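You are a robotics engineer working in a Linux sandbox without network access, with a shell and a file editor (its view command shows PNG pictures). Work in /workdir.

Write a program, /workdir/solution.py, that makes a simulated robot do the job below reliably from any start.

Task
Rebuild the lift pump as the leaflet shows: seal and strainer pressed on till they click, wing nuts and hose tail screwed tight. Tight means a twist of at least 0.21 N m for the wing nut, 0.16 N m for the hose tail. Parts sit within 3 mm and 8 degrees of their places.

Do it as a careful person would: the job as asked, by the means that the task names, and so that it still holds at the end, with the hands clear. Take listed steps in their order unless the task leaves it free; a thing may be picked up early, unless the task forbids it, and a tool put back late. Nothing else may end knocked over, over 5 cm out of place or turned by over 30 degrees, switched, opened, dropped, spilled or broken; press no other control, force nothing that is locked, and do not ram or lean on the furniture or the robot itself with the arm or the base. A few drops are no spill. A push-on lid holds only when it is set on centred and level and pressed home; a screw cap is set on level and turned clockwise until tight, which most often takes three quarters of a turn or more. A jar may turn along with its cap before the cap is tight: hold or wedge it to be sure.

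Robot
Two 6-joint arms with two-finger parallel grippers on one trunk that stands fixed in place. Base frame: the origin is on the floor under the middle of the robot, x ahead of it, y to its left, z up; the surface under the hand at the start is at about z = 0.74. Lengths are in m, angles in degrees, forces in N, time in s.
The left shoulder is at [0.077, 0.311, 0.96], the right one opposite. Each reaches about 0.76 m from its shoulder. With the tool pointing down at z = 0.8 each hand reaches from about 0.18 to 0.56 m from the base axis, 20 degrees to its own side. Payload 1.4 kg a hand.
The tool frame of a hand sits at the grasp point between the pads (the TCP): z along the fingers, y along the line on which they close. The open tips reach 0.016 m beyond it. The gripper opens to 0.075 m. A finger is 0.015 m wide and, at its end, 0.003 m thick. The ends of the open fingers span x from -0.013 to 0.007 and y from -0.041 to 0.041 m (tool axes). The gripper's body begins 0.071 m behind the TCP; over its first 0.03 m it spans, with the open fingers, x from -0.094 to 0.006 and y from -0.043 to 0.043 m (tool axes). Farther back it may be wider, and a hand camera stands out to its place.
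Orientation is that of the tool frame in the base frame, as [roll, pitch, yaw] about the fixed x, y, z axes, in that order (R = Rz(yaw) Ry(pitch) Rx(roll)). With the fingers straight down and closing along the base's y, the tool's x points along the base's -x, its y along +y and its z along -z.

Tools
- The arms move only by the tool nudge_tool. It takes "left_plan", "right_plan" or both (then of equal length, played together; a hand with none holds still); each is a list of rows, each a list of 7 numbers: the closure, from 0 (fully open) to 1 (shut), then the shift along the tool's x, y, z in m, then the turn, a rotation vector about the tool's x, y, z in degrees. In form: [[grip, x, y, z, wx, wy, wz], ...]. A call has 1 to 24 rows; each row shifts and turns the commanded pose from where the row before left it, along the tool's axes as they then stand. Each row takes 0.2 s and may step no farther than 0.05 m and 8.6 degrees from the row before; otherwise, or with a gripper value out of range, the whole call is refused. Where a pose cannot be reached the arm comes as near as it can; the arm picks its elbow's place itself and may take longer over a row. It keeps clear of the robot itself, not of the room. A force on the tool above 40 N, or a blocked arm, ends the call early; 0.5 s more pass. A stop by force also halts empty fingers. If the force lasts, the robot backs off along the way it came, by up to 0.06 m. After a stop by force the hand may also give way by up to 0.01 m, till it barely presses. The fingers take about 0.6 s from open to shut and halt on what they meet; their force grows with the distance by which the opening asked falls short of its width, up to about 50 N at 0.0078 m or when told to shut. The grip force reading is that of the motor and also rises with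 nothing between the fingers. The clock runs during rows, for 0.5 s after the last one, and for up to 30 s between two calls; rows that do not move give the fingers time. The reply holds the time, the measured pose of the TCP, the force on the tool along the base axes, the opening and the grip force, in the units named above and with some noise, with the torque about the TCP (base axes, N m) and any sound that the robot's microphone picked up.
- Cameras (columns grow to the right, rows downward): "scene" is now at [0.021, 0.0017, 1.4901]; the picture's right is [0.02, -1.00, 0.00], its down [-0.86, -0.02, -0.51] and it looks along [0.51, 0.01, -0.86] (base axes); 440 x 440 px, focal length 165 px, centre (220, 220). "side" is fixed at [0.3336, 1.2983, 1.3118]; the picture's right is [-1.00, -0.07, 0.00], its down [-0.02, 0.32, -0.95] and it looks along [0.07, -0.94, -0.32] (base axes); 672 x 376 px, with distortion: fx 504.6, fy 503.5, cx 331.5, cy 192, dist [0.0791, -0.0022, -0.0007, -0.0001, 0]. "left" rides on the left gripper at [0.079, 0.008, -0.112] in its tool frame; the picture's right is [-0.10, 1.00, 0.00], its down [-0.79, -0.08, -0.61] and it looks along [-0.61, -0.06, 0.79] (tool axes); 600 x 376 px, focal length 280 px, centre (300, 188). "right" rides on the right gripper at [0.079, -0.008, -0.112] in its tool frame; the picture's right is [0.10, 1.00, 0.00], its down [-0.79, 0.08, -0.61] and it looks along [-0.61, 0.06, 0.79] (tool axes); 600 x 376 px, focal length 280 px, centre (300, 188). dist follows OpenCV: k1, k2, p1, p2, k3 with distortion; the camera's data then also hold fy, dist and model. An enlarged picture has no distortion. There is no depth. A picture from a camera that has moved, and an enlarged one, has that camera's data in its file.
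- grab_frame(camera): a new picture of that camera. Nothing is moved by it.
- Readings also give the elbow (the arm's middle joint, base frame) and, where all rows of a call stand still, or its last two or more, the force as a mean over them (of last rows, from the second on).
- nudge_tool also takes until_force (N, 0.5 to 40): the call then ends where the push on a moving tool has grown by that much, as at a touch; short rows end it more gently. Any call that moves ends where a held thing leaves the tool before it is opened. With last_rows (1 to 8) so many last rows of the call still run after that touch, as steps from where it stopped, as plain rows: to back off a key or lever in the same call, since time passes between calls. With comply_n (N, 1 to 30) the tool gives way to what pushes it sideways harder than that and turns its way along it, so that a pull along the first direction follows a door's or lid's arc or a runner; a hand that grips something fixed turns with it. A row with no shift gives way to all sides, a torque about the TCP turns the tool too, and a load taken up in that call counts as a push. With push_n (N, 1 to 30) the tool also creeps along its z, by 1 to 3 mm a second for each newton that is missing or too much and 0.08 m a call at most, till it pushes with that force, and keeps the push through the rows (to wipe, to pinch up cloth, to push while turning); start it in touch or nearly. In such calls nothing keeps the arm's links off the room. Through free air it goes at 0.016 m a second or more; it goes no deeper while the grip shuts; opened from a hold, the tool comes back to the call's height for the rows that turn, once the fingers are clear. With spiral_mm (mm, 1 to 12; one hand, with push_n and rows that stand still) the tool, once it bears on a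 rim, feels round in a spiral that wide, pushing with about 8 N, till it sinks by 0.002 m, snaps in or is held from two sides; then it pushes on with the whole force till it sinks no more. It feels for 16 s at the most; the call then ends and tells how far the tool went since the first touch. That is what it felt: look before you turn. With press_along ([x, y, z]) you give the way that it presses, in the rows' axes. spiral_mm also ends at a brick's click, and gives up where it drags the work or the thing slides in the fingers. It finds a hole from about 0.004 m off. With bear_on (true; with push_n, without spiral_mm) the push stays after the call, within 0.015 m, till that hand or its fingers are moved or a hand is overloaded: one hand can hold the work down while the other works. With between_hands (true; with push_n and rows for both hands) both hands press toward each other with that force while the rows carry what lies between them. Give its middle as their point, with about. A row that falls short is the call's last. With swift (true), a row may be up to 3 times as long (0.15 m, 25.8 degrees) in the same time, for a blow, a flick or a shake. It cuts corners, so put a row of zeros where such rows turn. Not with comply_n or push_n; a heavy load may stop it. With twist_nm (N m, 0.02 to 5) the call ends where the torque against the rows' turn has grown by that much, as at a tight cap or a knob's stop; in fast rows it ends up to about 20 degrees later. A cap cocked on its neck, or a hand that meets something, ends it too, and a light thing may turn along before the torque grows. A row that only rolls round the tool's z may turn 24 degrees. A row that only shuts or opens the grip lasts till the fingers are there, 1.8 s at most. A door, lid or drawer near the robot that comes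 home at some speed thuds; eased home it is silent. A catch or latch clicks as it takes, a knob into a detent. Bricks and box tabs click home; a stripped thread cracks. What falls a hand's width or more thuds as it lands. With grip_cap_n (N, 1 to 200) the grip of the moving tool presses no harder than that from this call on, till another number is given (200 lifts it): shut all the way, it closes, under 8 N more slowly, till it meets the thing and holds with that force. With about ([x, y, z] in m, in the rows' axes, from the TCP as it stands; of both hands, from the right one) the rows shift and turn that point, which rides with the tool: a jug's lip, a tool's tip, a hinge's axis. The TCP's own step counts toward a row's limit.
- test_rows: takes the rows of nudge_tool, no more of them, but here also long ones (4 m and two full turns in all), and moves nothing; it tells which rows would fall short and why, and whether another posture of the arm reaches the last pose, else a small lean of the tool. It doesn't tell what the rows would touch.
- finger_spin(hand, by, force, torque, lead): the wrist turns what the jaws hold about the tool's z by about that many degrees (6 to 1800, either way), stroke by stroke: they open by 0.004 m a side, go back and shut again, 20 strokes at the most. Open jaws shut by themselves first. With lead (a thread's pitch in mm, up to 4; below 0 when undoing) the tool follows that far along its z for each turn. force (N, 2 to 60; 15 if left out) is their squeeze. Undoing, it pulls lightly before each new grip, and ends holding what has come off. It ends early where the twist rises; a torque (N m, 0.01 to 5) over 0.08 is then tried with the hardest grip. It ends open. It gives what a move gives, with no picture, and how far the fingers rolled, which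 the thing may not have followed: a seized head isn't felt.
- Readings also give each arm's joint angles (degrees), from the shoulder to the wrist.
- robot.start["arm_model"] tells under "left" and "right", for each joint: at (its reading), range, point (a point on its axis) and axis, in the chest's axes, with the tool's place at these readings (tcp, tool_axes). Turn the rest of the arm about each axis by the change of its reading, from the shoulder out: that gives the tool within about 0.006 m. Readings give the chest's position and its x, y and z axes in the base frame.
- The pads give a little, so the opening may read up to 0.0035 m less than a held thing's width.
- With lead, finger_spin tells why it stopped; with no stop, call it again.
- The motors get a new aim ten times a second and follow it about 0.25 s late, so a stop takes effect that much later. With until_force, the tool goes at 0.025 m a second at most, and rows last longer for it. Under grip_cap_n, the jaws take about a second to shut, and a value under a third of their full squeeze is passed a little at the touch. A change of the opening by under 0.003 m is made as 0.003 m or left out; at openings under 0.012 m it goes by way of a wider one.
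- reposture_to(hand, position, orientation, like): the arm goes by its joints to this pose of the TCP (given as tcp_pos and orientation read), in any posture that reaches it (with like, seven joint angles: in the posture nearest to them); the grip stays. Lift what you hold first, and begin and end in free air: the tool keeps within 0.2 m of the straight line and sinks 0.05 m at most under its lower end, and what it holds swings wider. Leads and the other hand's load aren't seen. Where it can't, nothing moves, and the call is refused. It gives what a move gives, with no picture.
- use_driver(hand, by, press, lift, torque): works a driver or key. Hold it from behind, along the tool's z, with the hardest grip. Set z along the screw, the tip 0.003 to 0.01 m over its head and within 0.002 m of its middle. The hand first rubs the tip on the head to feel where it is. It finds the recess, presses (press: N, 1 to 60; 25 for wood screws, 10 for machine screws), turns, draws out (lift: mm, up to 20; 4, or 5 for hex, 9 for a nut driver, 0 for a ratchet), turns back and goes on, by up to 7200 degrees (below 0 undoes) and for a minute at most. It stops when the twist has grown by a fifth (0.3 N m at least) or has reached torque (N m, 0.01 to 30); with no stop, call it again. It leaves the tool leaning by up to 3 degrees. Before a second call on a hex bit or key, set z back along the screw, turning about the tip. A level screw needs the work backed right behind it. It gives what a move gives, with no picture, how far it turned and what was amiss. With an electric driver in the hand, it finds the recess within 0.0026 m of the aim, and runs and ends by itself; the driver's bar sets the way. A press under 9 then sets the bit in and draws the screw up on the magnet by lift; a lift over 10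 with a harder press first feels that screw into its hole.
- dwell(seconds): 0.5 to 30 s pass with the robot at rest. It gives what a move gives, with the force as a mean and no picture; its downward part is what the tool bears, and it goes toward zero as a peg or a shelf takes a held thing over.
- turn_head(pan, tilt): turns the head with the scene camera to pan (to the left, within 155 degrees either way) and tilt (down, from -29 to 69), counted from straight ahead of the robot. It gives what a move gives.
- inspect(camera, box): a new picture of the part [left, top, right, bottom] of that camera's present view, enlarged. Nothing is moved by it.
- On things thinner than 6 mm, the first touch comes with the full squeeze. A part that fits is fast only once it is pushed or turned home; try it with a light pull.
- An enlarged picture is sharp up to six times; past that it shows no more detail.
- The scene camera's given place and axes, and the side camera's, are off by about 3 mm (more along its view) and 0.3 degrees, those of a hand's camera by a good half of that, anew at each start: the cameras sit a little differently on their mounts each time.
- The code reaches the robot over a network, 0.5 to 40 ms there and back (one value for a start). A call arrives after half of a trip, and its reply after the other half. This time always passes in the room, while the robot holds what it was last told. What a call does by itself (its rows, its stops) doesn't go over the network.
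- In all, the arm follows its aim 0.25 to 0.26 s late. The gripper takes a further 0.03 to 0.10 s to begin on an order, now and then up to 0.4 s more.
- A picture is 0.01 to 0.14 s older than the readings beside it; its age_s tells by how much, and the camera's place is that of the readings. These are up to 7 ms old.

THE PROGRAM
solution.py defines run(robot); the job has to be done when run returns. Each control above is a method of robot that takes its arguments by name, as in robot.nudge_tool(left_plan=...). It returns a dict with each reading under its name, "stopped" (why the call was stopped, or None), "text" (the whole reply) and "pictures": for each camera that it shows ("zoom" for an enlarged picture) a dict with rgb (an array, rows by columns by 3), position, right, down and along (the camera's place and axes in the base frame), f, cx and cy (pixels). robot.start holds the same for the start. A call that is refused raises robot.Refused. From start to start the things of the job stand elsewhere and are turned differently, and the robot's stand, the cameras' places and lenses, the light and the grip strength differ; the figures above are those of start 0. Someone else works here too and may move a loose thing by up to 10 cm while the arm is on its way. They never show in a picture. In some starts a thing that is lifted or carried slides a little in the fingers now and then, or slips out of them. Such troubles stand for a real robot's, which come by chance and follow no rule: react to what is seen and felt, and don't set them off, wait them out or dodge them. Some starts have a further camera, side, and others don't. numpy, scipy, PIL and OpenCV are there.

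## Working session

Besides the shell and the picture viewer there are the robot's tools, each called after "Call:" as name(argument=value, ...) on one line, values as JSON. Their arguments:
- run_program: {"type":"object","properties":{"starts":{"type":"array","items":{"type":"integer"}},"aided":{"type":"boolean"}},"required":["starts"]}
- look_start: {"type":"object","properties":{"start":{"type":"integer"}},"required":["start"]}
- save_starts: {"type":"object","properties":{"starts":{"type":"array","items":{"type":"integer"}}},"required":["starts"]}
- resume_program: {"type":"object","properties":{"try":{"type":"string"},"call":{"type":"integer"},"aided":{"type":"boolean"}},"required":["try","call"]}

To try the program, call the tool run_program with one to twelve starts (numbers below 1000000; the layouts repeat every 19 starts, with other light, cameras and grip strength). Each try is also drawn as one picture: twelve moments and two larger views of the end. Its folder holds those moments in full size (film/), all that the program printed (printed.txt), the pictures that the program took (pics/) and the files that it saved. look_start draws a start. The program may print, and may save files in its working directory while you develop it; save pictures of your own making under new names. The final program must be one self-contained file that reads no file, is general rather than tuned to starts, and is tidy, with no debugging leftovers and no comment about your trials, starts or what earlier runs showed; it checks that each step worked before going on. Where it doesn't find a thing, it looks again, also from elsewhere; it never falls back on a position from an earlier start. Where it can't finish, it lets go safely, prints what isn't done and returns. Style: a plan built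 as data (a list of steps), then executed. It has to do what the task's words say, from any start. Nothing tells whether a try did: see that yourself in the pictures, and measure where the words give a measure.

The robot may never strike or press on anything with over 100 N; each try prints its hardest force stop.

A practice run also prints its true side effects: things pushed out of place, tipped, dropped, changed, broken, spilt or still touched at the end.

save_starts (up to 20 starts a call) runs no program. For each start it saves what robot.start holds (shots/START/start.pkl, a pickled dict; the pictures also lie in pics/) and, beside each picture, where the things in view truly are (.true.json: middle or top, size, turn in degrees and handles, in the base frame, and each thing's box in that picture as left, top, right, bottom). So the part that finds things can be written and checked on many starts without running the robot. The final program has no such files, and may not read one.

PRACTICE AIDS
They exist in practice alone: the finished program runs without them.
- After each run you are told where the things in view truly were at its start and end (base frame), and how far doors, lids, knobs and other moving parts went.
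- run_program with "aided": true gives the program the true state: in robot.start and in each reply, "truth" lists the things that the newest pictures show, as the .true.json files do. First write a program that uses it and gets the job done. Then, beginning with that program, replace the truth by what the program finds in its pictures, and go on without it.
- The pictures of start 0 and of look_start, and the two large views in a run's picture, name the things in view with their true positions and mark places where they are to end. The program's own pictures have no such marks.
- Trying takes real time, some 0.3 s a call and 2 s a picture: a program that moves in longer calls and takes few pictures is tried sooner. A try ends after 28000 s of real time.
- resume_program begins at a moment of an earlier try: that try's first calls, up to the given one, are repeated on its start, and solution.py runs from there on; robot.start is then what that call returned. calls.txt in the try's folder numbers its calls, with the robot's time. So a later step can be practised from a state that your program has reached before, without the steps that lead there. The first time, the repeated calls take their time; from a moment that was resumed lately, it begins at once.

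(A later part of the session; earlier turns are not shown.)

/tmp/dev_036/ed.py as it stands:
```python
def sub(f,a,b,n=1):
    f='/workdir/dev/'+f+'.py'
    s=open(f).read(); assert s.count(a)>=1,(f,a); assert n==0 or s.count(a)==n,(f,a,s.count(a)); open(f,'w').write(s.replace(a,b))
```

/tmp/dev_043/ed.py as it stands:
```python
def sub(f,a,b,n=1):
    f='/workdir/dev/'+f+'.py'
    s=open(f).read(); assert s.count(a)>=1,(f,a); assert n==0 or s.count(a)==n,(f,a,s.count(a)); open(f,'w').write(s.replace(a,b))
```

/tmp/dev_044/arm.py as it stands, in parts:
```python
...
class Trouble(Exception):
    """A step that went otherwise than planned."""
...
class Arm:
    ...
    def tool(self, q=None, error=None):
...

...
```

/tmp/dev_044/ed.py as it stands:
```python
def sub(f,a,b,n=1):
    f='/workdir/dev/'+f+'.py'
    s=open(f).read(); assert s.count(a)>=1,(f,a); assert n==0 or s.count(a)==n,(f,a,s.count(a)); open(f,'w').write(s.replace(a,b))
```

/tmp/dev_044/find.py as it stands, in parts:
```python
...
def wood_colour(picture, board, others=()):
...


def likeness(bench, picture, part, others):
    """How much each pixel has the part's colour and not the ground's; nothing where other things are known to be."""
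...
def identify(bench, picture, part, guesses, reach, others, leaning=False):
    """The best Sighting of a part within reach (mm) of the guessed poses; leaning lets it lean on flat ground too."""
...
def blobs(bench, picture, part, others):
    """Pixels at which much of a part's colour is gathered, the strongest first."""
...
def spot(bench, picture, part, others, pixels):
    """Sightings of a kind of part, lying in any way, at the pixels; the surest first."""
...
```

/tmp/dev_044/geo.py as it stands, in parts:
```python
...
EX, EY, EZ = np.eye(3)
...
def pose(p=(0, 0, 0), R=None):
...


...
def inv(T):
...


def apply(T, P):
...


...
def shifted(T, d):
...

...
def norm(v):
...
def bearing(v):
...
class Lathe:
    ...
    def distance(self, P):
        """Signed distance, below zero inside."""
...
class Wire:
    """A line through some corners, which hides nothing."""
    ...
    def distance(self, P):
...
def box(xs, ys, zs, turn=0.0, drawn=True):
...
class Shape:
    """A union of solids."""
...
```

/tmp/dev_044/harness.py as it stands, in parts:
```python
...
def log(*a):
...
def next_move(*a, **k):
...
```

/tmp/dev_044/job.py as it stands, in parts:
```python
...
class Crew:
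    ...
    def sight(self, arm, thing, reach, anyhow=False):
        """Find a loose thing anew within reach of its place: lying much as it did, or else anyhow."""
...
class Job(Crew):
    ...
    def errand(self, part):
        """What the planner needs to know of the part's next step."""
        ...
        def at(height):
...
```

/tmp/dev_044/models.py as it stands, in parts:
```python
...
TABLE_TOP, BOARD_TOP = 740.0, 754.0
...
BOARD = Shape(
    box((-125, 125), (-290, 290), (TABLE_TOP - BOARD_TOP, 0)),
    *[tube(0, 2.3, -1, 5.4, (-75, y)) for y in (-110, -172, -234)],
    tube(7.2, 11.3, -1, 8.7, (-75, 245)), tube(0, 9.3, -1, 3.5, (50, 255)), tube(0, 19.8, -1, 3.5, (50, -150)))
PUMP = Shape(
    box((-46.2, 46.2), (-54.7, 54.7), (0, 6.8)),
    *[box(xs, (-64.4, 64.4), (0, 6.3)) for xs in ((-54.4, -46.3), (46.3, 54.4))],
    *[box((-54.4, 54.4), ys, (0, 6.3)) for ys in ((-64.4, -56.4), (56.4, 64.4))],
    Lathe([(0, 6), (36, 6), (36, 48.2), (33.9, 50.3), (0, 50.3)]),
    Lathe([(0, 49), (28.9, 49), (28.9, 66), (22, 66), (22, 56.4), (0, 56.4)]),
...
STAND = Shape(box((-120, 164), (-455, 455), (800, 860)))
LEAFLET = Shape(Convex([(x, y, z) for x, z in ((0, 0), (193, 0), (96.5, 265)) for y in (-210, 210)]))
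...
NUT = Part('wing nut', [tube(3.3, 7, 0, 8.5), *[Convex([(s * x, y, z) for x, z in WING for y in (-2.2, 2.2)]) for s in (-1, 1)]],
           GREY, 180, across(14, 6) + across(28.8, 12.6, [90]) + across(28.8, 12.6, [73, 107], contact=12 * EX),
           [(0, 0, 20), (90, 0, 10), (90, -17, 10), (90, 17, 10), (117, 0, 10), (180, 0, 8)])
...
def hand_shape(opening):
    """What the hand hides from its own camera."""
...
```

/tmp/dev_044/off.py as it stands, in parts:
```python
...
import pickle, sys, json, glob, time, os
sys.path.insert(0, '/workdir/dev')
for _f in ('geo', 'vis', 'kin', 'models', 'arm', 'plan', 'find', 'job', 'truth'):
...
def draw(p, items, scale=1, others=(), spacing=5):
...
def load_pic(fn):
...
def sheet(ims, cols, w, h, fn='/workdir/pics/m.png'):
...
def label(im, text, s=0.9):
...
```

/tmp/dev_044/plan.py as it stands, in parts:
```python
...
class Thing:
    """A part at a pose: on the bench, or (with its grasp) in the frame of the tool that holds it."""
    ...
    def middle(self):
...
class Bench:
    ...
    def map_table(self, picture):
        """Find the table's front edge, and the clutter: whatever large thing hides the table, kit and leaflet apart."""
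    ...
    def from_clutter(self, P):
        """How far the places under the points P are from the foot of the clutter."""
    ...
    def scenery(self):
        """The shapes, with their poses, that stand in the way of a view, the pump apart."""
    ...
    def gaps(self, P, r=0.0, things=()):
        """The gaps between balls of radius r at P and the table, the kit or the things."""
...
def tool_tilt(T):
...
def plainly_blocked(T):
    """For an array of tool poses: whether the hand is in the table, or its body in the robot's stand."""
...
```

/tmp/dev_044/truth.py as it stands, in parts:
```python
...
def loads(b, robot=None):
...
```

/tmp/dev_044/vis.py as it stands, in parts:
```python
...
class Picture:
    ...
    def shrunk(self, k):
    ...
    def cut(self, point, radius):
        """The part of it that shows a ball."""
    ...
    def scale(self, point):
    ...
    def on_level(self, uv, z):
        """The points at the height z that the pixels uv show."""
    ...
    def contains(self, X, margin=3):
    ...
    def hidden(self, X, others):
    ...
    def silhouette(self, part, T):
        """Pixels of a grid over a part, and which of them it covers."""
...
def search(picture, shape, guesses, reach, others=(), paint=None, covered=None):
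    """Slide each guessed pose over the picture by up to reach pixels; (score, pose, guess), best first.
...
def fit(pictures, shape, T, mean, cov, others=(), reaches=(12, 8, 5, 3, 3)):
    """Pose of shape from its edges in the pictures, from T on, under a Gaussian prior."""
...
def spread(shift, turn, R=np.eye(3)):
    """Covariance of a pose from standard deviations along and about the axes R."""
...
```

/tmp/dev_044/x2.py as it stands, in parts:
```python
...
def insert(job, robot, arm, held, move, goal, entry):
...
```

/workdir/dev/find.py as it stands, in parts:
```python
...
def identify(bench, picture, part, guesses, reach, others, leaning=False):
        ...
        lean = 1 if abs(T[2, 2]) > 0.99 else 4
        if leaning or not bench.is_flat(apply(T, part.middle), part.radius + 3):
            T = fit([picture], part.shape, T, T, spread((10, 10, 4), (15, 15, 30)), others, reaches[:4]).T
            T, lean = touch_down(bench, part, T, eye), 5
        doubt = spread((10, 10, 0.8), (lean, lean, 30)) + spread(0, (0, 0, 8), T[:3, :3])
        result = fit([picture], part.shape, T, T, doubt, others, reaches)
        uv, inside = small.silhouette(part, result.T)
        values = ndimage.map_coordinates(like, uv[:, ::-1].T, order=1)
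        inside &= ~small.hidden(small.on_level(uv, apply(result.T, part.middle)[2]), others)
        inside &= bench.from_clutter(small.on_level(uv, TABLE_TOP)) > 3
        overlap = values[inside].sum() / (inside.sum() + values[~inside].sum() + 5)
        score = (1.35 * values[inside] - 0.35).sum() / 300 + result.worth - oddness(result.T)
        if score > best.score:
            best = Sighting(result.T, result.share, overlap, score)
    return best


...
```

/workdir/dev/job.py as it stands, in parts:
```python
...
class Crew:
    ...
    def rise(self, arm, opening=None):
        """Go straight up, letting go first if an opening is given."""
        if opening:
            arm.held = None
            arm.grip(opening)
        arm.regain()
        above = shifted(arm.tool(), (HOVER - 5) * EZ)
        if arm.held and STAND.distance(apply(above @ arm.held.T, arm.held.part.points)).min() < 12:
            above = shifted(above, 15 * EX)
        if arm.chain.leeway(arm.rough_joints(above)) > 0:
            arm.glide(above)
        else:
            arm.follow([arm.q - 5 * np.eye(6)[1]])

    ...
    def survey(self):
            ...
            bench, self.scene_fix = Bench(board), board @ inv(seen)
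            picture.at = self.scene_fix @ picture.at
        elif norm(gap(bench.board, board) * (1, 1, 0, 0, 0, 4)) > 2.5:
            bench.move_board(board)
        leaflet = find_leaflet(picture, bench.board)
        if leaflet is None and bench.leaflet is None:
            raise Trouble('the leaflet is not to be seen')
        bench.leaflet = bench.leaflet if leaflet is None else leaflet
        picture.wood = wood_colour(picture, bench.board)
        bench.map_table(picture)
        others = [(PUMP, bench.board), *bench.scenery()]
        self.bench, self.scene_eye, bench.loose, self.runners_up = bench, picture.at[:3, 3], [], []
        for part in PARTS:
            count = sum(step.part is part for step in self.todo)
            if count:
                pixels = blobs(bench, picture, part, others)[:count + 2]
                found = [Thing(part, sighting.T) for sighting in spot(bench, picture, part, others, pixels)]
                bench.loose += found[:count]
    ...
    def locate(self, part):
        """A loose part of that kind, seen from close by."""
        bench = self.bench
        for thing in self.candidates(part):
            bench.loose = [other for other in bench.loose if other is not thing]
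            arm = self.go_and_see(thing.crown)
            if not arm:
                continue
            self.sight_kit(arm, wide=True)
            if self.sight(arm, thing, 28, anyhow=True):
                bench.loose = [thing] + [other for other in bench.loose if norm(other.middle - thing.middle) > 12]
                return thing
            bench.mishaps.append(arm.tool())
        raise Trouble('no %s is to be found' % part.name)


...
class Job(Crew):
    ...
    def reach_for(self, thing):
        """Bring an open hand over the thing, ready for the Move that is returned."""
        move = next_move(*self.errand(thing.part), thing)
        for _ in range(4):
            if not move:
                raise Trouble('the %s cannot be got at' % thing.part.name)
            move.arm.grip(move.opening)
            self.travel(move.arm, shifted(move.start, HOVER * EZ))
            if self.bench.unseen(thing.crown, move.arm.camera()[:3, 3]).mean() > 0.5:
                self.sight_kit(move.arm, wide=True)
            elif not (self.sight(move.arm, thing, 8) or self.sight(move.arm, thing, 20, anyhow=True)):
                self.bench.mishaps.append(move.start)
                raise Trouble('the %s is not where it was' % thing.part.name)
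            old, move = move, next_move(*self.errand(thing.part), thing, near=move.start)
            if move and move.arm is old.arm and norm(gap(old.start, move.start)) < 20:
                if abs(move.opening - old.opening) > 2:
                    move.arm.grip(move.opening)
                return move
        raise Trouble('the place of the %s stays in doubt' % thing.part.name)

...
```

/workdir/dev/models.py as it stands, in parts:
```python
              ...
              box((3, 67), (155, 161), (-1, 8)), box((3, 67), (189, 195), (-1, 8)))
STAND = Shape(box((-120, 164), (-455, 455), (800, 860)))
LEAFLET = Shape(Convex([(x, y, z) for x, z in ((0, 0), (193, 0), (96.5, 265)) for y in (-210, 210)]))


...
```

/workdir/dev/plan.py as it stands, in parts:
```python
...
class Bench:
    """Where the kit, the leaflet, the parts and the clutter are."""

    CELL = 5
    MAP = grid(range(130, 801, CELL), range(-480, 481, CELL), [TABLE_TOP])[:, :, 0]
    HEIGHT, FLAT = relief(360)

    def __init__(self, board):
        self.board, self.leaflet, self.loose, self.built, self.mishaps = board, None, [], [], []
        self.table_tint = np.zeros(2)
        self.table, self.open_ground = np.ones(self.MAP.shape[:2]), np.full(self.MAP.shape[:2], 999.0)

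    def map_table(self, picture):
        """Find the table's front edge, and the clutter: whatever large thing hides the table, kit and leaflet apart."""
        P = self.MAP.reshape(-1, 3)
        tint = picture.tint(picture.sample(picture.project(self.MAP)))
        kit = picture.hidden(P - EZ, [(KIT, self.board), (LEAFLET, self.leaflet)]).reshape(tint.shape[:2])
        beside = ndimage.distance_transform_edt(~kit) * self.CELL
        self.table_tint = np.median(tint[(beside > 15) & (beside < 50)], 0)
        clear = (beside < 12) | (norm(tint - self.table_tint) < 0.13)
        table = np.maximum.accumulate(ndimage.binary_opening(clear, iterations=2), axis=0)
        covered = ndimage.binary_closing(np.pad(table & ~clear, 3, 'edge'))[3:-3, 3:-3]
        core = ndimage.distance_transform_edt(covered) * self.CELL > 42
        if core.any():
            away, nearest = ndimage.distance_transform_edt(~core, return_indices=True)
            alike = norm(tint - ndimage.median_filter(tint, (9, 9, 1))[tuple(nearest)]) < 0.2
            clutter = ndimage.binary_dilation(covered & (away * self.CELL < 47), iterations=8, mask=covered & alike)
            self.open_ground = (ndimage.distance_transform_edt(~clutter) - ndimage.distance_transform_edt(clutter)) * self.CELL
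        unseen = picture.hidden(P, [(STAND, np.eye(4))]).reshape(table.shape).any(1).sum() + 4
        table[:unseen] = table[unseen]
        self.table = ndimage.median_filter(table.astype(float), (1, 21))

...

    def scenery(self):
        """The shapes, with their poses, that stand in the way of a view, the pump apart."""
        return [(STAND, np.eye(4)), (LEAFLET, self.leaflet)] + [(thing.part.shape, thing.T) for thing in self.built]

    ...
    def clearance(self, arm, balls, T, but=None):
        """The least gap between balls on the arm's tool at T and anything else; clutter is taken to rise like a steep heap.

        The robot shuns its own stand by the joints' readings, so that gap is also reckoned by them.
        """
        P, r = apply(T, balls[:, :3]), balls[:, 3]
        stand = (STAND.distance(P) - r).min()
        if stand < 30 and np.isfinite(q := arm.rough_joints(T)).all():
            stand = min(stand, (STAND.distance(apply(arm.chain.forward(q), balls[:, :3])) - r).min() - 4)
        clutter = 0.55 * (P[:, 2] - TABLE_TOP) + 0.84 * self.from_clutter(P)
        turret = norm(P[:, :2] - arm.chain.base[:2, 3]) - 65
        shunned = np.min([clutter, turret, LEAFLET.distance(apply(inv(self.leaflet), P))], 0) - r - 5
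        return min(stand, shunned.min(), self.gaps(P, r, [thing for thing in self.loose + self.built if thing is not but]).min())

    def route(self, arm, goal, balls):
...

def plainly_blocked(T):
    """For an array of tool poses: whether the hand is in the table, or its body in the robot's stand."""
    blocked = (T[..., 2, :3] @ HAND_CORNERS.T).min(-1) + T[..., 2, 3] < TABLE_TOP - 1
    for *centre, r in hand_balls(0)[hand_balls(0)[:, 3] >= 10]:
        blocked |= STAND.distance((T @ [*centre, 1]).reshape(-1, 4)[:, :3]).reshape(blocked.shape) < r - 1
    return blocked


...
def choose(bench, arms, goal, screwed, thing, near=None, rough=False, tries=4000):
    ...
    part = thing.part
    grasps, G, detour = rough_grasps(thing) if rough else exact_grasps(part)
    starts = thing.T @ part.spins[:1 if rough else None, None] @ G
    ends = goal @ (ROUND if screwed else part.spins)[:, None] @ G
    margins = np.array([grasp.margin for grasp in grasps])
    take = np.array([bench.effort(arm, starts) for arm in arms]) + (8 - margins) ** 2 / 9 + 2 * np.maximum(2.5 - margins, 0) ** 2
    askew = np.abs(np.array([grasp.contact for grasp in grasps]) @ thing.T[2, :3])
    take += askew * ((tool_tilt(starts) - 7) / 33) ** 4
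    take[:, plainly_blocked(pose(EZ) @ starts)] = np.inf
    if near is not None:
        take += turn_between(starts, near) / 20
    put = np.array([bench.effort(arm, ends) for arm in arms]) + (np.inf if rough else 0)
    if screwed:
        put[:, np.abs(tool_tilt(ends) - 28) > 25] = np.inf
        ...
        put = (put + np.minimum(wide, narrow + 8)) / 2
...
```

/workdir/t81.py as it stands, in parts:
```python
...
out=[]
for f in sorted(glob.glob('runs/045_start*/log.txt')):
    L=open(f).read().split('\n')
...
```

```bash
cd /workdir && cp -r dev /tmp/dev_045 && python3 - <<'E'
import sys; sys.path.insert(0,'dev')
from ed import *
sub('models', """STAND = Shape(box((-120, 164), (-455, 455), (800, 860)))
""", """STAND = Shape(box((-120, 164), (-455, 455), (800, 860)))
STAND_SCREEN = Shape(box((-120, 176), (-465, 465), (800, 860)))  # what it may hide, for its place on the bench is not exact
""")
sub('plan', "[(STAND, np.eye(4))]).reshape(table.shape).any(1).sum() + 4", "[(STAND_SCREEN, np.eye(4))]).reshape(table.shape).any(1).sum() + 2")
sub('plan', "return [(STAND, np.eye(4)), (LEAFLET", "return [(STAND_SCREEN, np.eye(4)), (LEAFLET")
sub('plan', """        shunned = np.min([clutter, turret, LEAFLET.distance(apply(inv(self.leaflet), P))], 0) - r - 5
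        return min(stand, shunned.min(), self.gaps(P, r, [thing for thing in self.loose + self.built if thing is not but]).min())
""", """        leaflet = LEAFLET.distance(apply(inv(self.leaflet), P)) - r - 5
        leaflet[(leaflet < 0) & (P[:, 2] < TABLE_TOP + 50)] /= 9  # at need the fingertips may brush its foot
        things = [thing for thing in self.loose + self.built if thing is not but]
        return min(stand, leaflet.min(), (np.minimum(clutter, turret) - r - 5).min(), self.gaps(P, r, things).min())
""")
E
cat > t84.py <<'E'
import sys; sys.path.insert(0,'/workdir/dev')
from off import *
job=loads(open('runs/044_start110/ck_6_2.pkl','rb').read())['job']; b=job.bench
thing=[t for t in b.loose if t.part is NUT][0]
t=time.time(); m=next_move(*job.errand(NUT),thing)
print(m and (m.arm.hand,m.start[:3,3],tool_tilt(m.start),bearing(np.cross(m.start[:3,1],EZ)),m.grasp.width,m.opening,m.direct,m.cost),time.time()-t)
E
OMP_NUM_THREADS=1 python3 t84.py
cat > t85.py <<'E'
# stats of all saved 'anyhow' sightings
import sys,re; sys.path.insert(0,'/workdir/dev')
from off import *
out=[]
for d in sorted(glob.glob(sys.argv[1])):
    for l in open(d+'/log.txt'):
        m=re.search(r'sight (True|False) .* (o\d+_sight\w+)\s*$',l)
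        if not m: continue
        p,D=load_pic(d+'/'+m[2]+'.pkl'); e=D['extra']
        if not e: continue
        b,part,T=e['bench'],e['part'],D['T'][0]
        others=[(hand_shape(e['opening']),e['tool']),*b.scenery(),(PUMP,b.board)]
        mid=apply(T,part.middle)
        if m[1]=='False' or not p.contains(mid): continue
        q=p.cut(mid,1.3*part.radius+10); small=q.shrunk(int(np.clip(round(part.radius*p.scale(mid)/16),1,6)))
        like=likeness(b,small,part,others)
        uv,inside=small.silhouette(part,T); values=ndimage.map_coordinates(like,uv[:,::-1].T,order=1)
        hid=small.hidden(small.on_level(uv,mid[2]),others+[(BOARD,b.board)]) | (b.from_clutter(small.on_level(uv,TABLE_TOP))<3)
        f=fit([q],part.shape,T,T,spread(0.2,0.5),others+[(BOARD,b.board)],(3,))
        print(d[5:],m[2],mid.round(),'vis %.2f in %.2f around %.2f share %.2f n %d'%((inside&~hid).sum()/max(1,inside.sum()),values[inside&~hid].sum()/max(1,(inside&~hid).sum()),values[~inside&~hid].sum()/max(1,(~inside&~hid).sum()),f.share,f.count),flush=True)
E
(OMP_NUM_THREADS=1 python3 t85.py 'runs/044_*' > a.txt 2>&1 &) ; OMP_NUM_THREADS=1 python3 t85.py 'runs/0[34][56]_*' > b.txt 2>&1; sleep 5; wc -l a.txt b.txt; tail -3 a.txt
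```

```text
('right', array([ 702.2 , -241.32,  756.85]), np.float64(49.955703229746746), np.float64(26.134952477029444), 28.8, 44.8, np.True_, np.float64(27.65494110163108)) 0.647742509841919
  218 a.txt
  591 b.txt
  809 total
044_start99 o165_sighthosetail [616. 293. 753.] vis 1.00 in 0.80 around 0.01 share 0.34 n 163
044_start99 o169_sighthosetail [407. 158. 767.] vis 1.00 in 0.89 around 0.02 share 0.39 n 162
044_start99 o173_sighthosetail [ 381. -111.  772.] vis 1.00 in 0.92 around 0.02 share 0.37 n 121
```

```bash
cd /workdir && cat a.txt b.txt | python3 -c "
import sys,re,numpy as np
R=[]
for l in sys.stdin:
    m=re.search(r'vis ([\d.]+) in ([\d.]+) around ([\d.]+) share ([\d.]+) n (\d+)',l)
    if m: R.append((list(map(float,m.groups())),l.strip()))
A=np.array([r[0] for r in R]); print(len(A)); print(np.percentile(A,[0,1,5,50,95,99,100],axis=0).round(2))
for a,l in R:
    if a[0]<0.7 or a[2]>0.25 or a[1]<0.45 or a[4]<45: print(l)
"
```

```text
809
[[0.000e+00 0.000e+00 0.000e+00 0.000e+00 0.000e+00]
 [0.000e+00 0.000e+00 0.000e+00 0.000e+00 0.000e+00]
 [9.800e-01 3.400e-01 0.000e+00 3.000e-01 9.340e+01]
 [1.000e+00 7.200e-01 1.000e-02 4.200e-01 1.200e+02]
 [1.000e+00 9.400e-01 3.000e-02 6.700e-01 2.628e+02]
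 [1.000e+00 9.600e-01 6.000e-02 7.100e-01 3.150e+02]
 [1.000e+00 9.700e-01 1.600e-01 7.700e-01 3.240e+02]]
044_start104 o080_sightwingnut [404. -41. 764.] vis 1.00 in 0.41 around 0.00 share 0.38 n 116
044_start104 o120_sightwingnut [404. -42. 763.] vis 1.00 in 0.40 around 0.00 share 0.27 n 108
044_start104 o122_sightwingnut [403. -45. 764.] vis 1.00 in 0.35 around 0.01 share 0.35 n 135
044_start106 o040_sightwingnut [ 348. -115.  764.] vis 1.00 in 0.32 around 0.00 share 0.42 n 143
044_start106 o069_sightwingnut [346.  -4. 763.] vis 1.00 in 0.42 around 0.00 share 0.39 n 115
044_start110 o126_sightwingnut [ 710. -238.  749.] vis 1.00 in 0.26 around 0.01 share 0.42 n 93
044_start110 o127_sightwingnut [ 710. -237.  749.] vis 1.00 in 0.24 around 0.02 share 0.35 n 108
044_start110 o128_sightwingnut [ 711. -237.  749.] vis 1.00 in 0.24 around 0.02 share 0.34 n 108
044_start110 o129_sightwingnut [ 711. -237.  749.] vis 1.00 in 0.25 around 0.02 share 0.38 n 108
044_start110 o130_sightwingnut [ 711. -237.  749.] vis 1.00 in 0.25 around 0.02 share 0.35 n 108
044_start110 o131_sightwingnut [ 711. -238.  749.] vis 1.00 in 0.25 around 0.02 share 0.39 n 110
044_start110 o132_sightwingnut [ 711. -237.  749.] vis 1.00 in 0.24 around 0.02 share 0.38 n 113
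044_start111 o048_sightwingnut [331. -81. 761.] vis 1.00 in 0.32 around 0.00 share 0.44 n 135
044_start111 o098_sightwingnut [178. 205. 749.] vis 0.00 in 0.00 around 0.00 share 0.00 n 0
044_start111 o101_sightwingnut [179.  28. 746.] vis 0.00 in 0.00 around 0.00 share 0.00 n 0
044_start111 o141_sightwingnut [174.  97. 747.] vis 0.00 in 0.00 around 0.00 share 0.00 n 0
044_start111 o145_sightwingnut [173. 135. 750.] vis 0.00 in 0.00 around 0.00 share 0.00 n 0
044_start111 o150_sightwingnut [179.  79. 749.] vis 0.00 in 0.00 around 0.00 share 0.00 n 0
044_start111 o153_sightwingnut [162.  44. 747.] vis 0.00 in 0.00 around 0.00 share 0.00 n 0
044_start111 o154_sightwingnut [151.  80. 749.] vis 0.00 in 0.00 around 0.00 share 0.00 n 0
044_start111 o155_sightwingnut [140.  78. 751.] vis 0.00 in 0.00 around 0.00 share 0.00 n 0
044_start111 o158_sightwingnut [168. 313. 747.] vis 0.00 in 0.00 around 0.00 share 0.00 n 0
044_start113 o069_sightwingnut [345. 121. 763.] vis 1.00 in 0.30 around 0.00 share 0.38 n 116
044_start95 o044_sightwingnut [405. -24. 763.] vis 1.00 in 0.43 around 0.00 share 0.47 n 118
044_start99 o085_sightwingnut [344.  97. 763.] vis 1.00 in 0.33 around 0.00 share 0.49 n 106
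044_start99 o129_sightwingnut [345.  91. 763.] vis 1.00 in 0.34 around 0.00 share 0.45 n 122
036_start40 o041_sightwingnut [391. -52. 763.] vis 1.00 in 0.43 around 0.00 share 0.27 n 116
036_start41 o038_sightwingnut [395.  -1. 763.] vis 1.00 in 0.42 around 0.00 share 0.46 n 106
036_start46 o040_sightwingnut [379. -74. 761.] vis 1.00 in 0.36 around 0.00 share 0.42 n 134
036_start47 o038_sightwingnut [392.  -7. 763.] vis 1.00 in 0.38 around 0.00 share 0.39 n 118
036_start47 o115_sightwingnut [395.  -3. 763.] vis 1.00 in 0.37 around 0.00 share 0.32 n 113
036_start91 o131_sightwingnut [751. 103. 747.] vis 1.00 in 0.35 around 0.00 share 0.44 n 115
036_start91 o132_sightwingnut [751. 103. 746.] vis 0.99 in 0.36 around 0.01 share 0.47 n 117
036_start91 o133_sightwingnut [751. 104. 746.] vis 0.99 in 0.36 around 0.00 share 0.45 n 122
036_start91 o134_sightwingnut [752. 104. 746.] vis 0.99 in 0.37 around 0.01 share 0.47 n 123
036_start91 o135_sightwingnut [751. 103. 746.] vis 0.99 in 0.36 around 0.01 share 0.45 n 124
036_start92 o037_sightwingnut [377. -78. 763.] vis 1.00 in 0.36 around 0.00 share 0.27 n 108
036_start92 o095_sightwingnut [170.  28. 747.] vis 0.52 in 0.74 around 0.02 share 0.48 n 78
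036_start92 o096_sightwingnut [170.  29. 747.] vis 0.57 in 0.75 around 0.02 share 0.51 n 86
036_start92 o097_sightwingnut [170.  28. 747.] vis 0.59 in 0.72 around 0.01 share 0.49 n 89
036_start92 o100_sightwingnut [ 422. -183.  764.] vis 1.00 in 0.40 around 0.00 share 0.25 n 117
045_start100 o180_sightwingnut [291.  91. 763.] vis 1.00 in 0.41 around 0.00 share 0.42 n 109
045_start103 o053_sightwingnut [503. -58. 760.] vis 1.00 in 0.32 around 0.00 share 0.47 n 124
045_start103 o058_sightwingnut [501. -62. 760.] vis 1.00 in 0.31 around 0.00 share 0.45 n 124
045_start103 o068_sightwingnut [498. -62. 760.] vis 1.00 in 0.31 around 0.00 share 0.45 n 119
045_start103 o072_sightwingnut [495. -62. 760.] vis 1.00 in 0.30 around 0.00 share 0.42 n 120
045_start103 o080_sightwingnut [493. -62. 760.] vis 1.00 in 0.29 around 0.00 share 0.44 n 116
045_start103 o084_sightwingnut [491. -62. 760.] vis 1.00 in 0.29 around 0.00 share 0.45 n 119
045_start103 o088_sightwingnut [490. -64. 760.] vis 1.00 in 0.29 around 0.00 share 0.46 n 119
045_start103 o114_sightwingnut [488. -64. 760.] vis 1.00 in 0.29 around 0.00 share 0.45 n 118
045_start103 o119_sightwingnut [486. -65. 760.] vis 1.00 in 0.29 around 0.00 share 0.42 n 118
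045_start103 o123_sightwingnut [485. -67. 760.] vis 1.00 in 0.29 around 0.00 share 0.42 n 117
045_start103 o135_sightwingnut [484. -68. 760.] vis 1.00 in 0.28 around 0.00 share 0.45 n 118
045_start104 o148_sightwingnut [ 332. -282.  746.] vis 1.00 in 0.42 around 0.00 share 0.46 n 115
045_start104 o150_sightwingnut [ 333. -283.  746.] vis 1.00 in 0.25 around 0.00 share 0.41 n 144
045_start104 o215_sightwingnut [ 311. -274.  746.] vis 1.00 in 0.44 around 0.00 share 0.49 n 139
045_start104 o222_sightwingnut [ 430. -110.  760.] vis 1.00 in 0.14 around 0.00 share 0.39 n 145
045_start106 o048_sightwingnut [348.   2. 764.] vis 1.00 in 0.41 around 0.00 share 0.37 n 107
045_start106 o052_sightwingnut [349.  -2. 764.] vis 1.00 in 0.40 around 0.00 share 0.37 n 107
045_start106 o056_sightwingnut [349.  -2. 764.] vis 1.00 in 0.41 around 0.00 share 0.37 n 107
045_start106 o059_sightwingnut [ 463. -278.  749.] vis 0.97 in 0.33 around 0.01 share 0.49 n 103
045_start106 o074_sightwingnut [ 463. -278.  750.] vis 0.97 in 0.32 around 0.01 share 0.44 n 105
045_start106 o075_sightwingnut [ 463. -278.  749.] vis 0.98 in 0.35 around 0.01 share 0.40 n 111
045_start106 o076_sightwingnut [ 464. -278.  749.] vis 0.96 in 0.35 around 0.01 share 0.43 n 109
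045_start106 o090_sightwingnut [ 463. -277.  749.] vis 0.95 in 0.34 around 0.01 share 0.43 n 114
045_start106 o099_sightwingnut [ 463. -277.  750.] vis 0.95 in 0.35 around 0.01 share 0.39 n 114
045_start106 o100_sightwingnut [ 463. -278.  749.] vis 0.96 in 0.34 around 0.00 share 0.40 n 112
045_start106 o109_sightwingnut [ 464. -278.  749.] vis 0.96 in 0.35 around 0.01 share 0.41 n 107
045_start106 o136_sightwingnut [ 463. -277.  749.] vis 0.95 in 0.35 around 0.01 share 0.41 n 114
045_start106 o137_sightwingnut [ 463. -277.  749.] vis 0.95 in 0.34 around 0.00 share 0.42 n 112
045_start106 o142_sightwingnut [ 463. -277.  750.] vis 0.95 in 0.35 around 0.01 share 0.39 n 111
045_start106 o143_sightwingnut [ 464. -277.  749.] vis 0.95 in 0.36 around 0.01 share 0.41 n 109
045_start106 o148_sightwingnut [ 463. -277.  749.] vis 0.95 in 0.35 around 0.01 share 0.39 n 112
045_start106 o149_sightwingnut [ 463. -278.  749.] vis 0.98 in 0.35 around 0.01 share 0.42 n 113
045_start106 o150_sightwingnut [ 463. -277.  749.] vis 0.95 in 0.35 around 0.01 share 0.41 n 109
045_start106 o169_sightwingnut [ 463. -277.  750.] vis 0.95 in 0.36 around 0.01 share 0.39 n 121
045_start110 o040_sightwingnut [448.  37. 763.] vis 1.00 in 0.36 around 0.00 share 0.46 n 105
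045_start111 o032_sightwingnut [177. 225. 749.] vis 0.00 in 0.00 around 0.00 share 0.00 n 0
045_start111 o033_sightwingnut [409. -82. 763.] vis 1.00 in 0.37 around 0.00 share 0.38 n 115
045_start97 o049_sightwingnut [413. -85. 761.] vis 1.00 in 0.32 around 0.00 share 0.44 n 140
045_start97 o061_sightwingnut [390. -85. 761.] vis 0.86 in 0.28 around 0.00 share 0.57 n 41
045_start99 o133_sightwingnut [ 398. -354.  746.] vis 1.00 in 0.44 around 0.00 share 0.48 n 123
```

```bash
cd /workdir && cat > t86.py <<'E'
import sys,re; sys.path.insert(0,'/workdir/dev')
from off import *
ims=[]
for f in ['044_start111/o098','044_start111/o101','036_start92/o095','045_start111/o032','044_start111/o141','044_start111/o154']:
    p,D=load_pic('runs/%s_sightwingnut.pkl'%f); e=D['extra']
    im=draw(p,[(NUT.shape,D['T'][0]),(STAND,np.eye(4)),(STAND_SCREEN,np.eye(4))])
    print(f,p.at[:3,3].round(), e['bench'].board[:3,3])
    ims.append(label(im,f))
sheet(ims,3,500,313)
E
OMP_NUM_THREADS=1 python3 t86.py; grep -A25 "^16\b\|layout 16" all_truth.txt | head -30
```

```text
044_start111/o098 [159. 170. 959.] [354.26  15.98 754.  ]
044_start111/o101 [162.  59. 959.] [354.26  15.98 754.  ]
036_start92/o095 [ 205.  114. 1020.] [345.88  15.21 754.  ]
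045_start111/o032 [160. 247. 961.] [354.3   15.95 754.  ]
044_start111/o141 [163.  98. 958.] [354.26  15.98 754.  ]
044_start111/o154 [ 229.  112. 1013.] [354.26  15.98 754.  ]
```

View /workdir/pics/m.png

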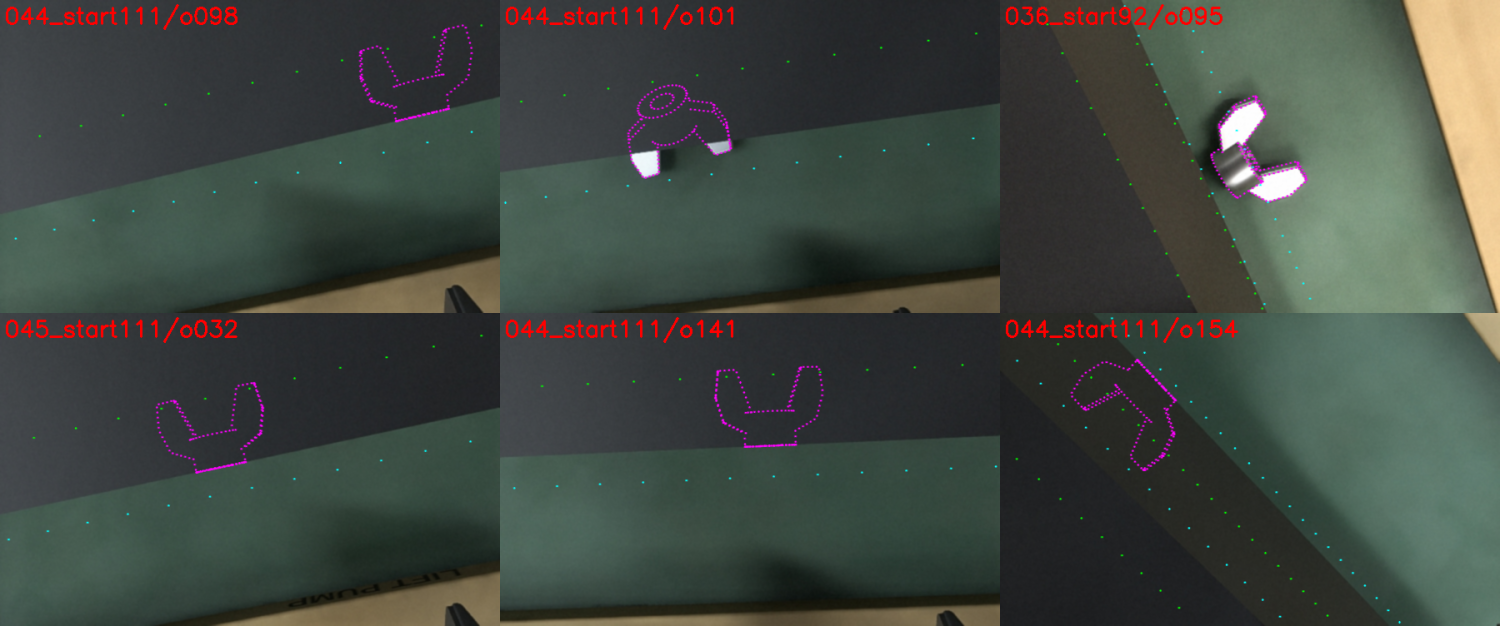

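```bash
cd /workdir && cat > t87.py <<'E'
import sys,re; sys.path.insert(0,'/workdir/dev')
from off import *
BX=[495,495,495,495,445,395,395,345,395,495,445,445,495,395,495,545,345,395,395]
EDGE=Shape(Wire(np.array([(164,-330,860),(164,330,860.)])))
for d in sorted(glob.glob('runs/0[34][456]_start*')):
    s=int(d.split('start')[1]); fs=sorted(glob.glob(d+'/o*_survey.pkl'))
    if not fs: continue
    m=re.search(r'SURVEY board \[\s*([\d.]+)',open(d+'/log.txt').read())
    p,D=load_pic(fs[0]); I=np.eye(4)
    r=fit([p],STAND,I,I,spread((8,0.1,0.1),0.01),(),(24,12,6,3))
    print(d[5:],'board err %.1f'%(float(m[1])-BX[s%19]),'stand %.1f share %.2f n %d'%(r.T[0,3],r.share,r.count))
E
OMP_NUM_THREADS=1 python3 t87.py
```

```text
035_start0 board err 7.4 stand 5.2 share 0.40 n 86
035_start13 board err 3.4 stand 1.4 share 0.23 n 77
035_start18 board err -1.2 stand -3.1 share 0.54 n 86
035_start2 board err -0.4 stand -2.5 share 0.45 n 78
035_start3 board err -1.4 stand -3.5 share 0.91 n 77
035_start5 board err -3.1 stand -5.0 share 0.87 n 79
035_start72 board err -2.5 stand -4.3 share 0.15 n 87
035_start8 board err 6.7 stand 4.8 share 0.22 n 103
036_start40 board err 0.3 stand -1.9 share 0.33 n 85
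036_start41 board err 3.8 stand 1.9 share 0.26 n 101
036_start43 board err 2.2 stand 0.2 share 0.39 n 81
036_start46 board err 6.8 stand 5.0 share 0.19 n 103
036_start47 board err -0.0 stand -2.2 share 0.32 n 100
036_start51 board err -0.4 stand -2.6 share 0.16 n 78
036_start91 board err 0.6 stand -1.6 share 0.80 n 84
036_start92 board err 0.9 stand -0.7 share 0.17 n 78
044_start100 board err -3.7 stand -5.5 share 0.47 n 98
044_start102 board err -0.8 stand -2.6 share 0.64 n 86
044_start104 board err -2.5 stand -4.6 share 0.78 n 77
044_start105 board err 7.3 stand 5.0 share 0.33 n 87
044_start106 board err 4.2 stand 2.9 share 0.11 n 87
044_start110 board err 1.1 stand -0.7 share 0.34 n 98
044_start111 board err 9.3 stand 7.4 share 0.25 n 86
044_start112 board err -0.0 stand -1.9 share 0.20 n 80
044_start113 board err -7.4 stand -9.4 share 0.63 n 84
044_start95 board err 4.0 stand 2.2 share 0.37 n 104
044_start97 board err 0.2 stand -1.4 share 0.16 n 86
044_start99 board err 0.7 stand -1.2 share 0.46 n 85
045_start100 board err -3.7 stand -5.5 share 0.50 n 98
045_start102 board err -0.7 stand -2.6 share 0.66 n 86
045_start103 board err -3.2 stand -5.1 share 0.31 n 98
045_start104 board err -2.4 stand -4.5 share 0.88 n 78
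045_start106 board err 4.1 stand 2.9 share 0.11 n 87
045_start110 board err 1.0 stand -0.7 share 0.35 n 98
045_start111 board err 9.3 stand 7.4 share 0.24 n 87
045_start112 board err -0.1 stand -2.0 share 0.19 n 80
045_start113 board err -7.5 stand -9.4 share 0.67 n 84
045_start96 board err 3.0 stand 1.1 share 0.23 n 100
045_start97 board err 0.2 stand -1.3 share 0.17 n 86
045_start99 board err 0.8 stand -1.1 share 0.46 n 85
```

```bash
cd /workdir && grep -n "STAND\|plainly_blocked" dev/{plan,find,job,arm}.py && python3 - <<'E'
import sys; sys.path.insert(0,'dev')
from ed import *
sub('models', """STAND = Shape(box((-120, 164), (-455, 455), (800, 860)))
STAND_SCREEN = Shape(box((-120, 176), (-465, 465), (800, 860)))  # what it may hide, for its place on the bench is not exact
""", """STAND = Shape(box((-120, 162), (-455, 455), (800, 860)))
""")
sub('plan', '''    """Where the kit, the leaflet, the parts and the clutter are."""''', '''    """Where the kit, the leaflet, the robot's stand, the parts and the clutter are."""''')
sub('plan', "        self.table_tint = np.zeros(2)\n", "        self.stand, self.table_tint = np.eye(4), np.zeros(2)\n")
sub('plan', "[(STAND_SCREEN, np.eye(4))]).reshape(table.shape).any(1).sum() + 2", "self.scenery()[:1]).reshape(table.shape).any(1).sum() + 3")
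sub('plan', "        return [(STAND_SCREEN, np.eye(4)), (LEAFLET, self.leaflet)] + [(thing.part.shape, thing.T) for thing in self.built]",
 "        return [(STAND, shifted(self.stand, 4 * EX)), (LEAFLET, self.leaflet), *[(thing.part.shape, thing.T) for thing in self.built]]")
sub('plan', """    def scenery(self):""", """    def from_stand(self, P):
        return STAND.distance(P - self.stand[:3, 3]) - 2

    def scenery(self):""")
sub('plan', "        stand = (STAND.distance(P) - r).min()\n", "        stand = (self.from_stand(P) - r).min()\n")
sub('plan', "balls[:, :3])) - r).min() - 4)", "balls[:, :3])) - r).min() - 6)")
sub('plan', "def plainly_blocked(T):", "def plainly_blocked(bench, T):")
sub('plan', "blocked |= STAND.distance((T", "blocked |= bench.from_stand((T")
sub('plan', "plainly_blocked(pose(EZ) @ starts)", "plainly_blocked(bench, pose(EZ) @ starts)")
sub('job', "if arm.held and STAND.distance(apply(", "if arm.held and self.bench.from_stand(apply(")
sub('job', """        picture.wood = wood_colour(picture, bench.board)
""", """        bench.stand = fit([picture], STAND, np.eye(4), np.eye(4), spread((8, 0.1, 0.1), 0.01), (), (24, 12, 6, 3)).T
        picture.wood = wood_colour(picture, bench.board)
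""")
sub('find', """        inside &= ~small.hidden(small.on_level(uv, apply(result.T, part.middle)[2]), others)
        inside &= bench.from_clutter(small.on_level(uv, TABLE_TOP)) > 3
        overlap = values[inside].sum() / (inside.sum() + values[~inside].sum() + 5)
""", """        shown = ~small.hidden(small.on_level(uv, apply(result.T, part.middle)[2]), others)
        shown &= bench.from_clutter(small.on_level(uv, TABLE_TOP)) > 3
        if (shown & inside).sum() <= 0.3 * inside.sum() or values[shown & ~inside].sum() > 0.5 * (shown & ~inside).sum():
            continue
        inside &= shown
        overlap = values[inside].sum() / (inside.sum() + values[~inside].sum() + 5)
""")
sub('job', '''        """A loose part of that kind, seen from close by."""
        bench = self.bench
''', '''        """A loose part of that kind, seen from close by; one that has often foiled the hand only if there is no other."""
        bench, found = self.bench, None
''')
sub('job', """            if self.sight(arm, thing, 28, anyhow=True):
                bench.loose = [thing] + [other for other in bench.loose if norm(other.middle - thing.middle) > 12]
                return thing
            bench.mishaps.append(arm.tool())
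        raise Trouble('no %s is to be found' % part.name)
""", """            if not self.sight(arm, thing, 28, anyhow=True):
                bench.mishaps.append(arm.tool())
                continue
            found = thing
            bench.loose.append(thing)
            if sum(norm(bad[:3, 3] - thing.middle) < 30 for bad in bench.mishaps) < 4:
                break
        if not found:
            raise Trouble('no %s is to be found' % part.name)
        bench.loose = [found] + [other for other in bench.loose if norm(other.middle - found.middle) > 12]
        return found
""")
sub('job', """            if not move:
                raise Trouble('the %s cannot be got at' % thing.part.name)
""", """            if not move:
                self.bench.mishaps += [thing.T] * 2
                raise Trouble('the %s cannot be got at' % thing.part.name)
""")
E
cat dev/truth.py | head -40; cat dev/full.py
```

```text
dev/plan.py:73:        unseen = picture.hidden(P, [(STAND_SCREEN, np.eye(4))]).reshape(table.shape).any(1).sum() + 2
dev/plan.py:89:        return [(STAND_SCREEN, np.eye(4)), (LEAFLET, self.leaflet)] + [(thing.part.shape, thing.T) for thing in self.built]
dev/plan.py:126:        stand = (STAND.distance(P) - r).min()
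dev/plan.py:128:            stand = min(stand, (STAND.distance(apply(arm.chain.forward(q), balls[:, :3])) - r).min() - 4)
dev/plan.py:194:def plainly_blocked(T):
dev/plan.py:198:        blocked |= STAND.distance((T @ [*centre, 1]).reshape(-1, 4)[:, :3]).reshape(blocked.shape) < r - 1
dev/plan.py:258:    take[:, plainly_blocked(pose(EZ) @ starts)] = np.inf
dev/job.py:81:        if arm.held and STAND.distance(apply(above @ arm.held.T, arm.held.part.points)).min() < 12:

NAMES = {'shaft seal': SEAL, 'pump impeller': IMPELLER, 'pump gasket': GASKET, 'pump cover': COVER, 'wing nut': NUT, 'inlet strainer': STRAINER, 'valve poppet': POPPET, 'hose tail': TAIL}
import pickle, io
def loads(b, robot=None):
    class U(pickle.Unpickler):
        def persistent_load(self, p):
            k = p[0]
            return robot if k == 'robot' else PARTS[p[1]] if k == 'part' else PARTS[p[1]].grasps[p[2]] if k == 'grasp' else PLAN[p[1]] if k == 'step' else globals()[p[1]] if k == 'class' else np.zeros(p[1], np.uint8)
    return U(io.BytesIO(b)).load()
TRIES = 8
def run(robot): dev_run(robot, Job.work, 9000)
```

```bash
cd /workdir && echo "Bench.stand = pose(2 * EX)" >> dev/truth.py && cat > t88.py <<'E'
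import sys,re; sys.path.insert(0,'/workdir/dev')
from off import *
job=loads(open('runs/044_start111/ck_6_1.pkl','rb').read())['job']; b=job.bench
for f in ('o138','o143','o147'):
    p,D=load_pic('runs/044_start111/%s_survey.pkl'%f); I=np.eye(4)
    b.stand=fit([p],STAND,I,I,spread((8,0.1,0.1),0.01),(),(24,12,6,3)).T
    b.map_table(p)
    others=[(PUMP,b.board),*b.scenery()]
    px=blobs(b,p,NUT,others)[:3]
    print(b.stand[:3,3],[p.on_level(u,745).round() for u in px],[(Thing(NUT,s.T).middle.round(),round(s.share,2),round(s.overlap,2)) for s in spot(b,p,NUT,others,px)])
for f in ['o098','o101','o141','o145','o150','o153','o154','o155','o158']:
    p,D=load_pic('runs/044_start111/%s_sightwingnut.pkl'%f); e=D['extra']
    e['bench'].stand=b.stand
    others=[(hand_shape(e['opening']),e['tool']),*e['bench'].scenery(),(PUMP,b.board)]
    s=identify(e['bench'],p,NUT,[e['T']],10,others); px=blobs(e['bench'],p,NUT,others)[:3]
    print(f,'%.2f %.2f'%(s.share,s.overlap),[(round(s.share,2),round(s.overlap,2)) for s in spot(e['bench'],p,NUT,others,px)])
E
OMP_NUM_THREADS=1 python3 t88.py; W=220 ./lg.sh runs/044_start104 715 760 | head -70
```

```text
[ 9.51 -0.    0.  ] [array([497., 106., 745.])] [(array([499., 101., 747.]), np.float64(0.45), np.float64(0.36))]
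[ 9.51 -0.    0.  ] [array([497., 106., 745.])] [(array([503., 102., 747.]), np.float64(0.45), np.float64(0.32))]
[ 9.54  0.   -0.  ] [array([500., 106., 745.])] [(array([503., 102., 747.]), np.float64(0.45), np.float64(0.32))]
o098 0.00 0.00 []
o101 0.02 0.00 []
o141 0.02 0.00 []
o145 0.02 0.00 []
o150 0.02 0.00 []
o153 0.00 0.00 []
o154 0.06 0.00 []
o155 0.03 0.00 []
o158 0.00 0.00 []
715 lag 0.55 twist 0.03 open 28.3 wring -0.08
716 lag 0.25 twist 0.09 open 28.3 wring -0.13
717 lag 0.59 twist 0.08 open 28.3 wring -0.07
718 lag 0.42 twist 0.07 open 28.3 wring -0.11
719 lag 0.08 twist -0.04 open 28.3 wring -0.17
720 lag 0.03 twist -0.02 open 42.4 wring -0.18
720 tighten 0
723 on seat nut True 0.41 [ 0.1 0.13 2.37 0.75 -0.41 106.86] .2] yaw 72 tilt 15 side -0 [] o138
725 <nudge_tool {'twist_nm': 0.15, 'swift': True}> stopped in row 16 (left hand): the torque grew by the amount asked; the commanded pose is now the measured one
725 !! run Stopped stopped in row 16 (left hand): the torque grew by the amount asked; the commanded pose is now the measured one 
726 lag 1.60 twist 0.25 open 28.3 wring 0.11
727 lag 2.19 twist 0.32 open 28.3 wring 0.21
728 lag 3.21 twist 0.62 open 28.3 wring 0.40
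729 lag 0.22 twist 0.12 open 28.3 wring -0.14
730 <nudge_tool {}> stopped in row 1 (left hand): the force on the tool passed its limit at 40 N (the readings are from after the stop); the commanded pose is now the measured one
730 !! run Stopped stopped in row 1 (left hand): the force on the tool passed its limit at 40 N (the readings are from after the stop); the commanded pose is now the measured one 
730 RECOVER
735 STEP 6 nut again 2
739 on seat nut True 0.31 [ 0.16 0.24 0.94 0.88 0.75 140.75] .1] yaw -32 tilt 20 side 0 [] o139
739 SCREW
744 on seat nut True 0.57 [ -0.43 0.31 1.69 0.09 -0.4 141.59] .5] yaw 72 tilt 15 side -0 [] o140
746 lag 0.56 twist 0.10 open 28.3 wring -0.08
746 tighten 0
749 on seat nut True 0.48 [ -0.24 0.25 1.18 0.86 -0.28 120.45] 5.4] yaw 72 tilt 15 side 0 [] o141
751 <nudge_tool {'twist_nm': 0.15, 'swift': True}> stopped in row 17 (left hand): the torque grew by the amount asked; the commanded pose is now the measured one
751 !! run Stopped stopped in row 17 (left hand): the torque grew by the amount asked; the commanded pose is now the measured one 
752 lag 1.52 twist 0.14 open 28.3 wring 0.09
753 lag 2.08 twist 0.24 open 28.3 wring 0.19
754 lag 3.32 twist 0.47 open 28.3 wring 0.42
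755 lag 0.26 twist 0.07 open 28.3 wring -0.13
756 <nudge_tool {}> stopped in row 1 (left hand): the force on the tool passed its limit at 40 N (the readings are from after the stop); the commanded pose is now the measured one
756 !! run Stopped stopped in row 1 (left hand): the force on the tool passed its limit at 40 N (the readings are from after the stop); the commanded pose is now the measured one 
756 RECOVER
```

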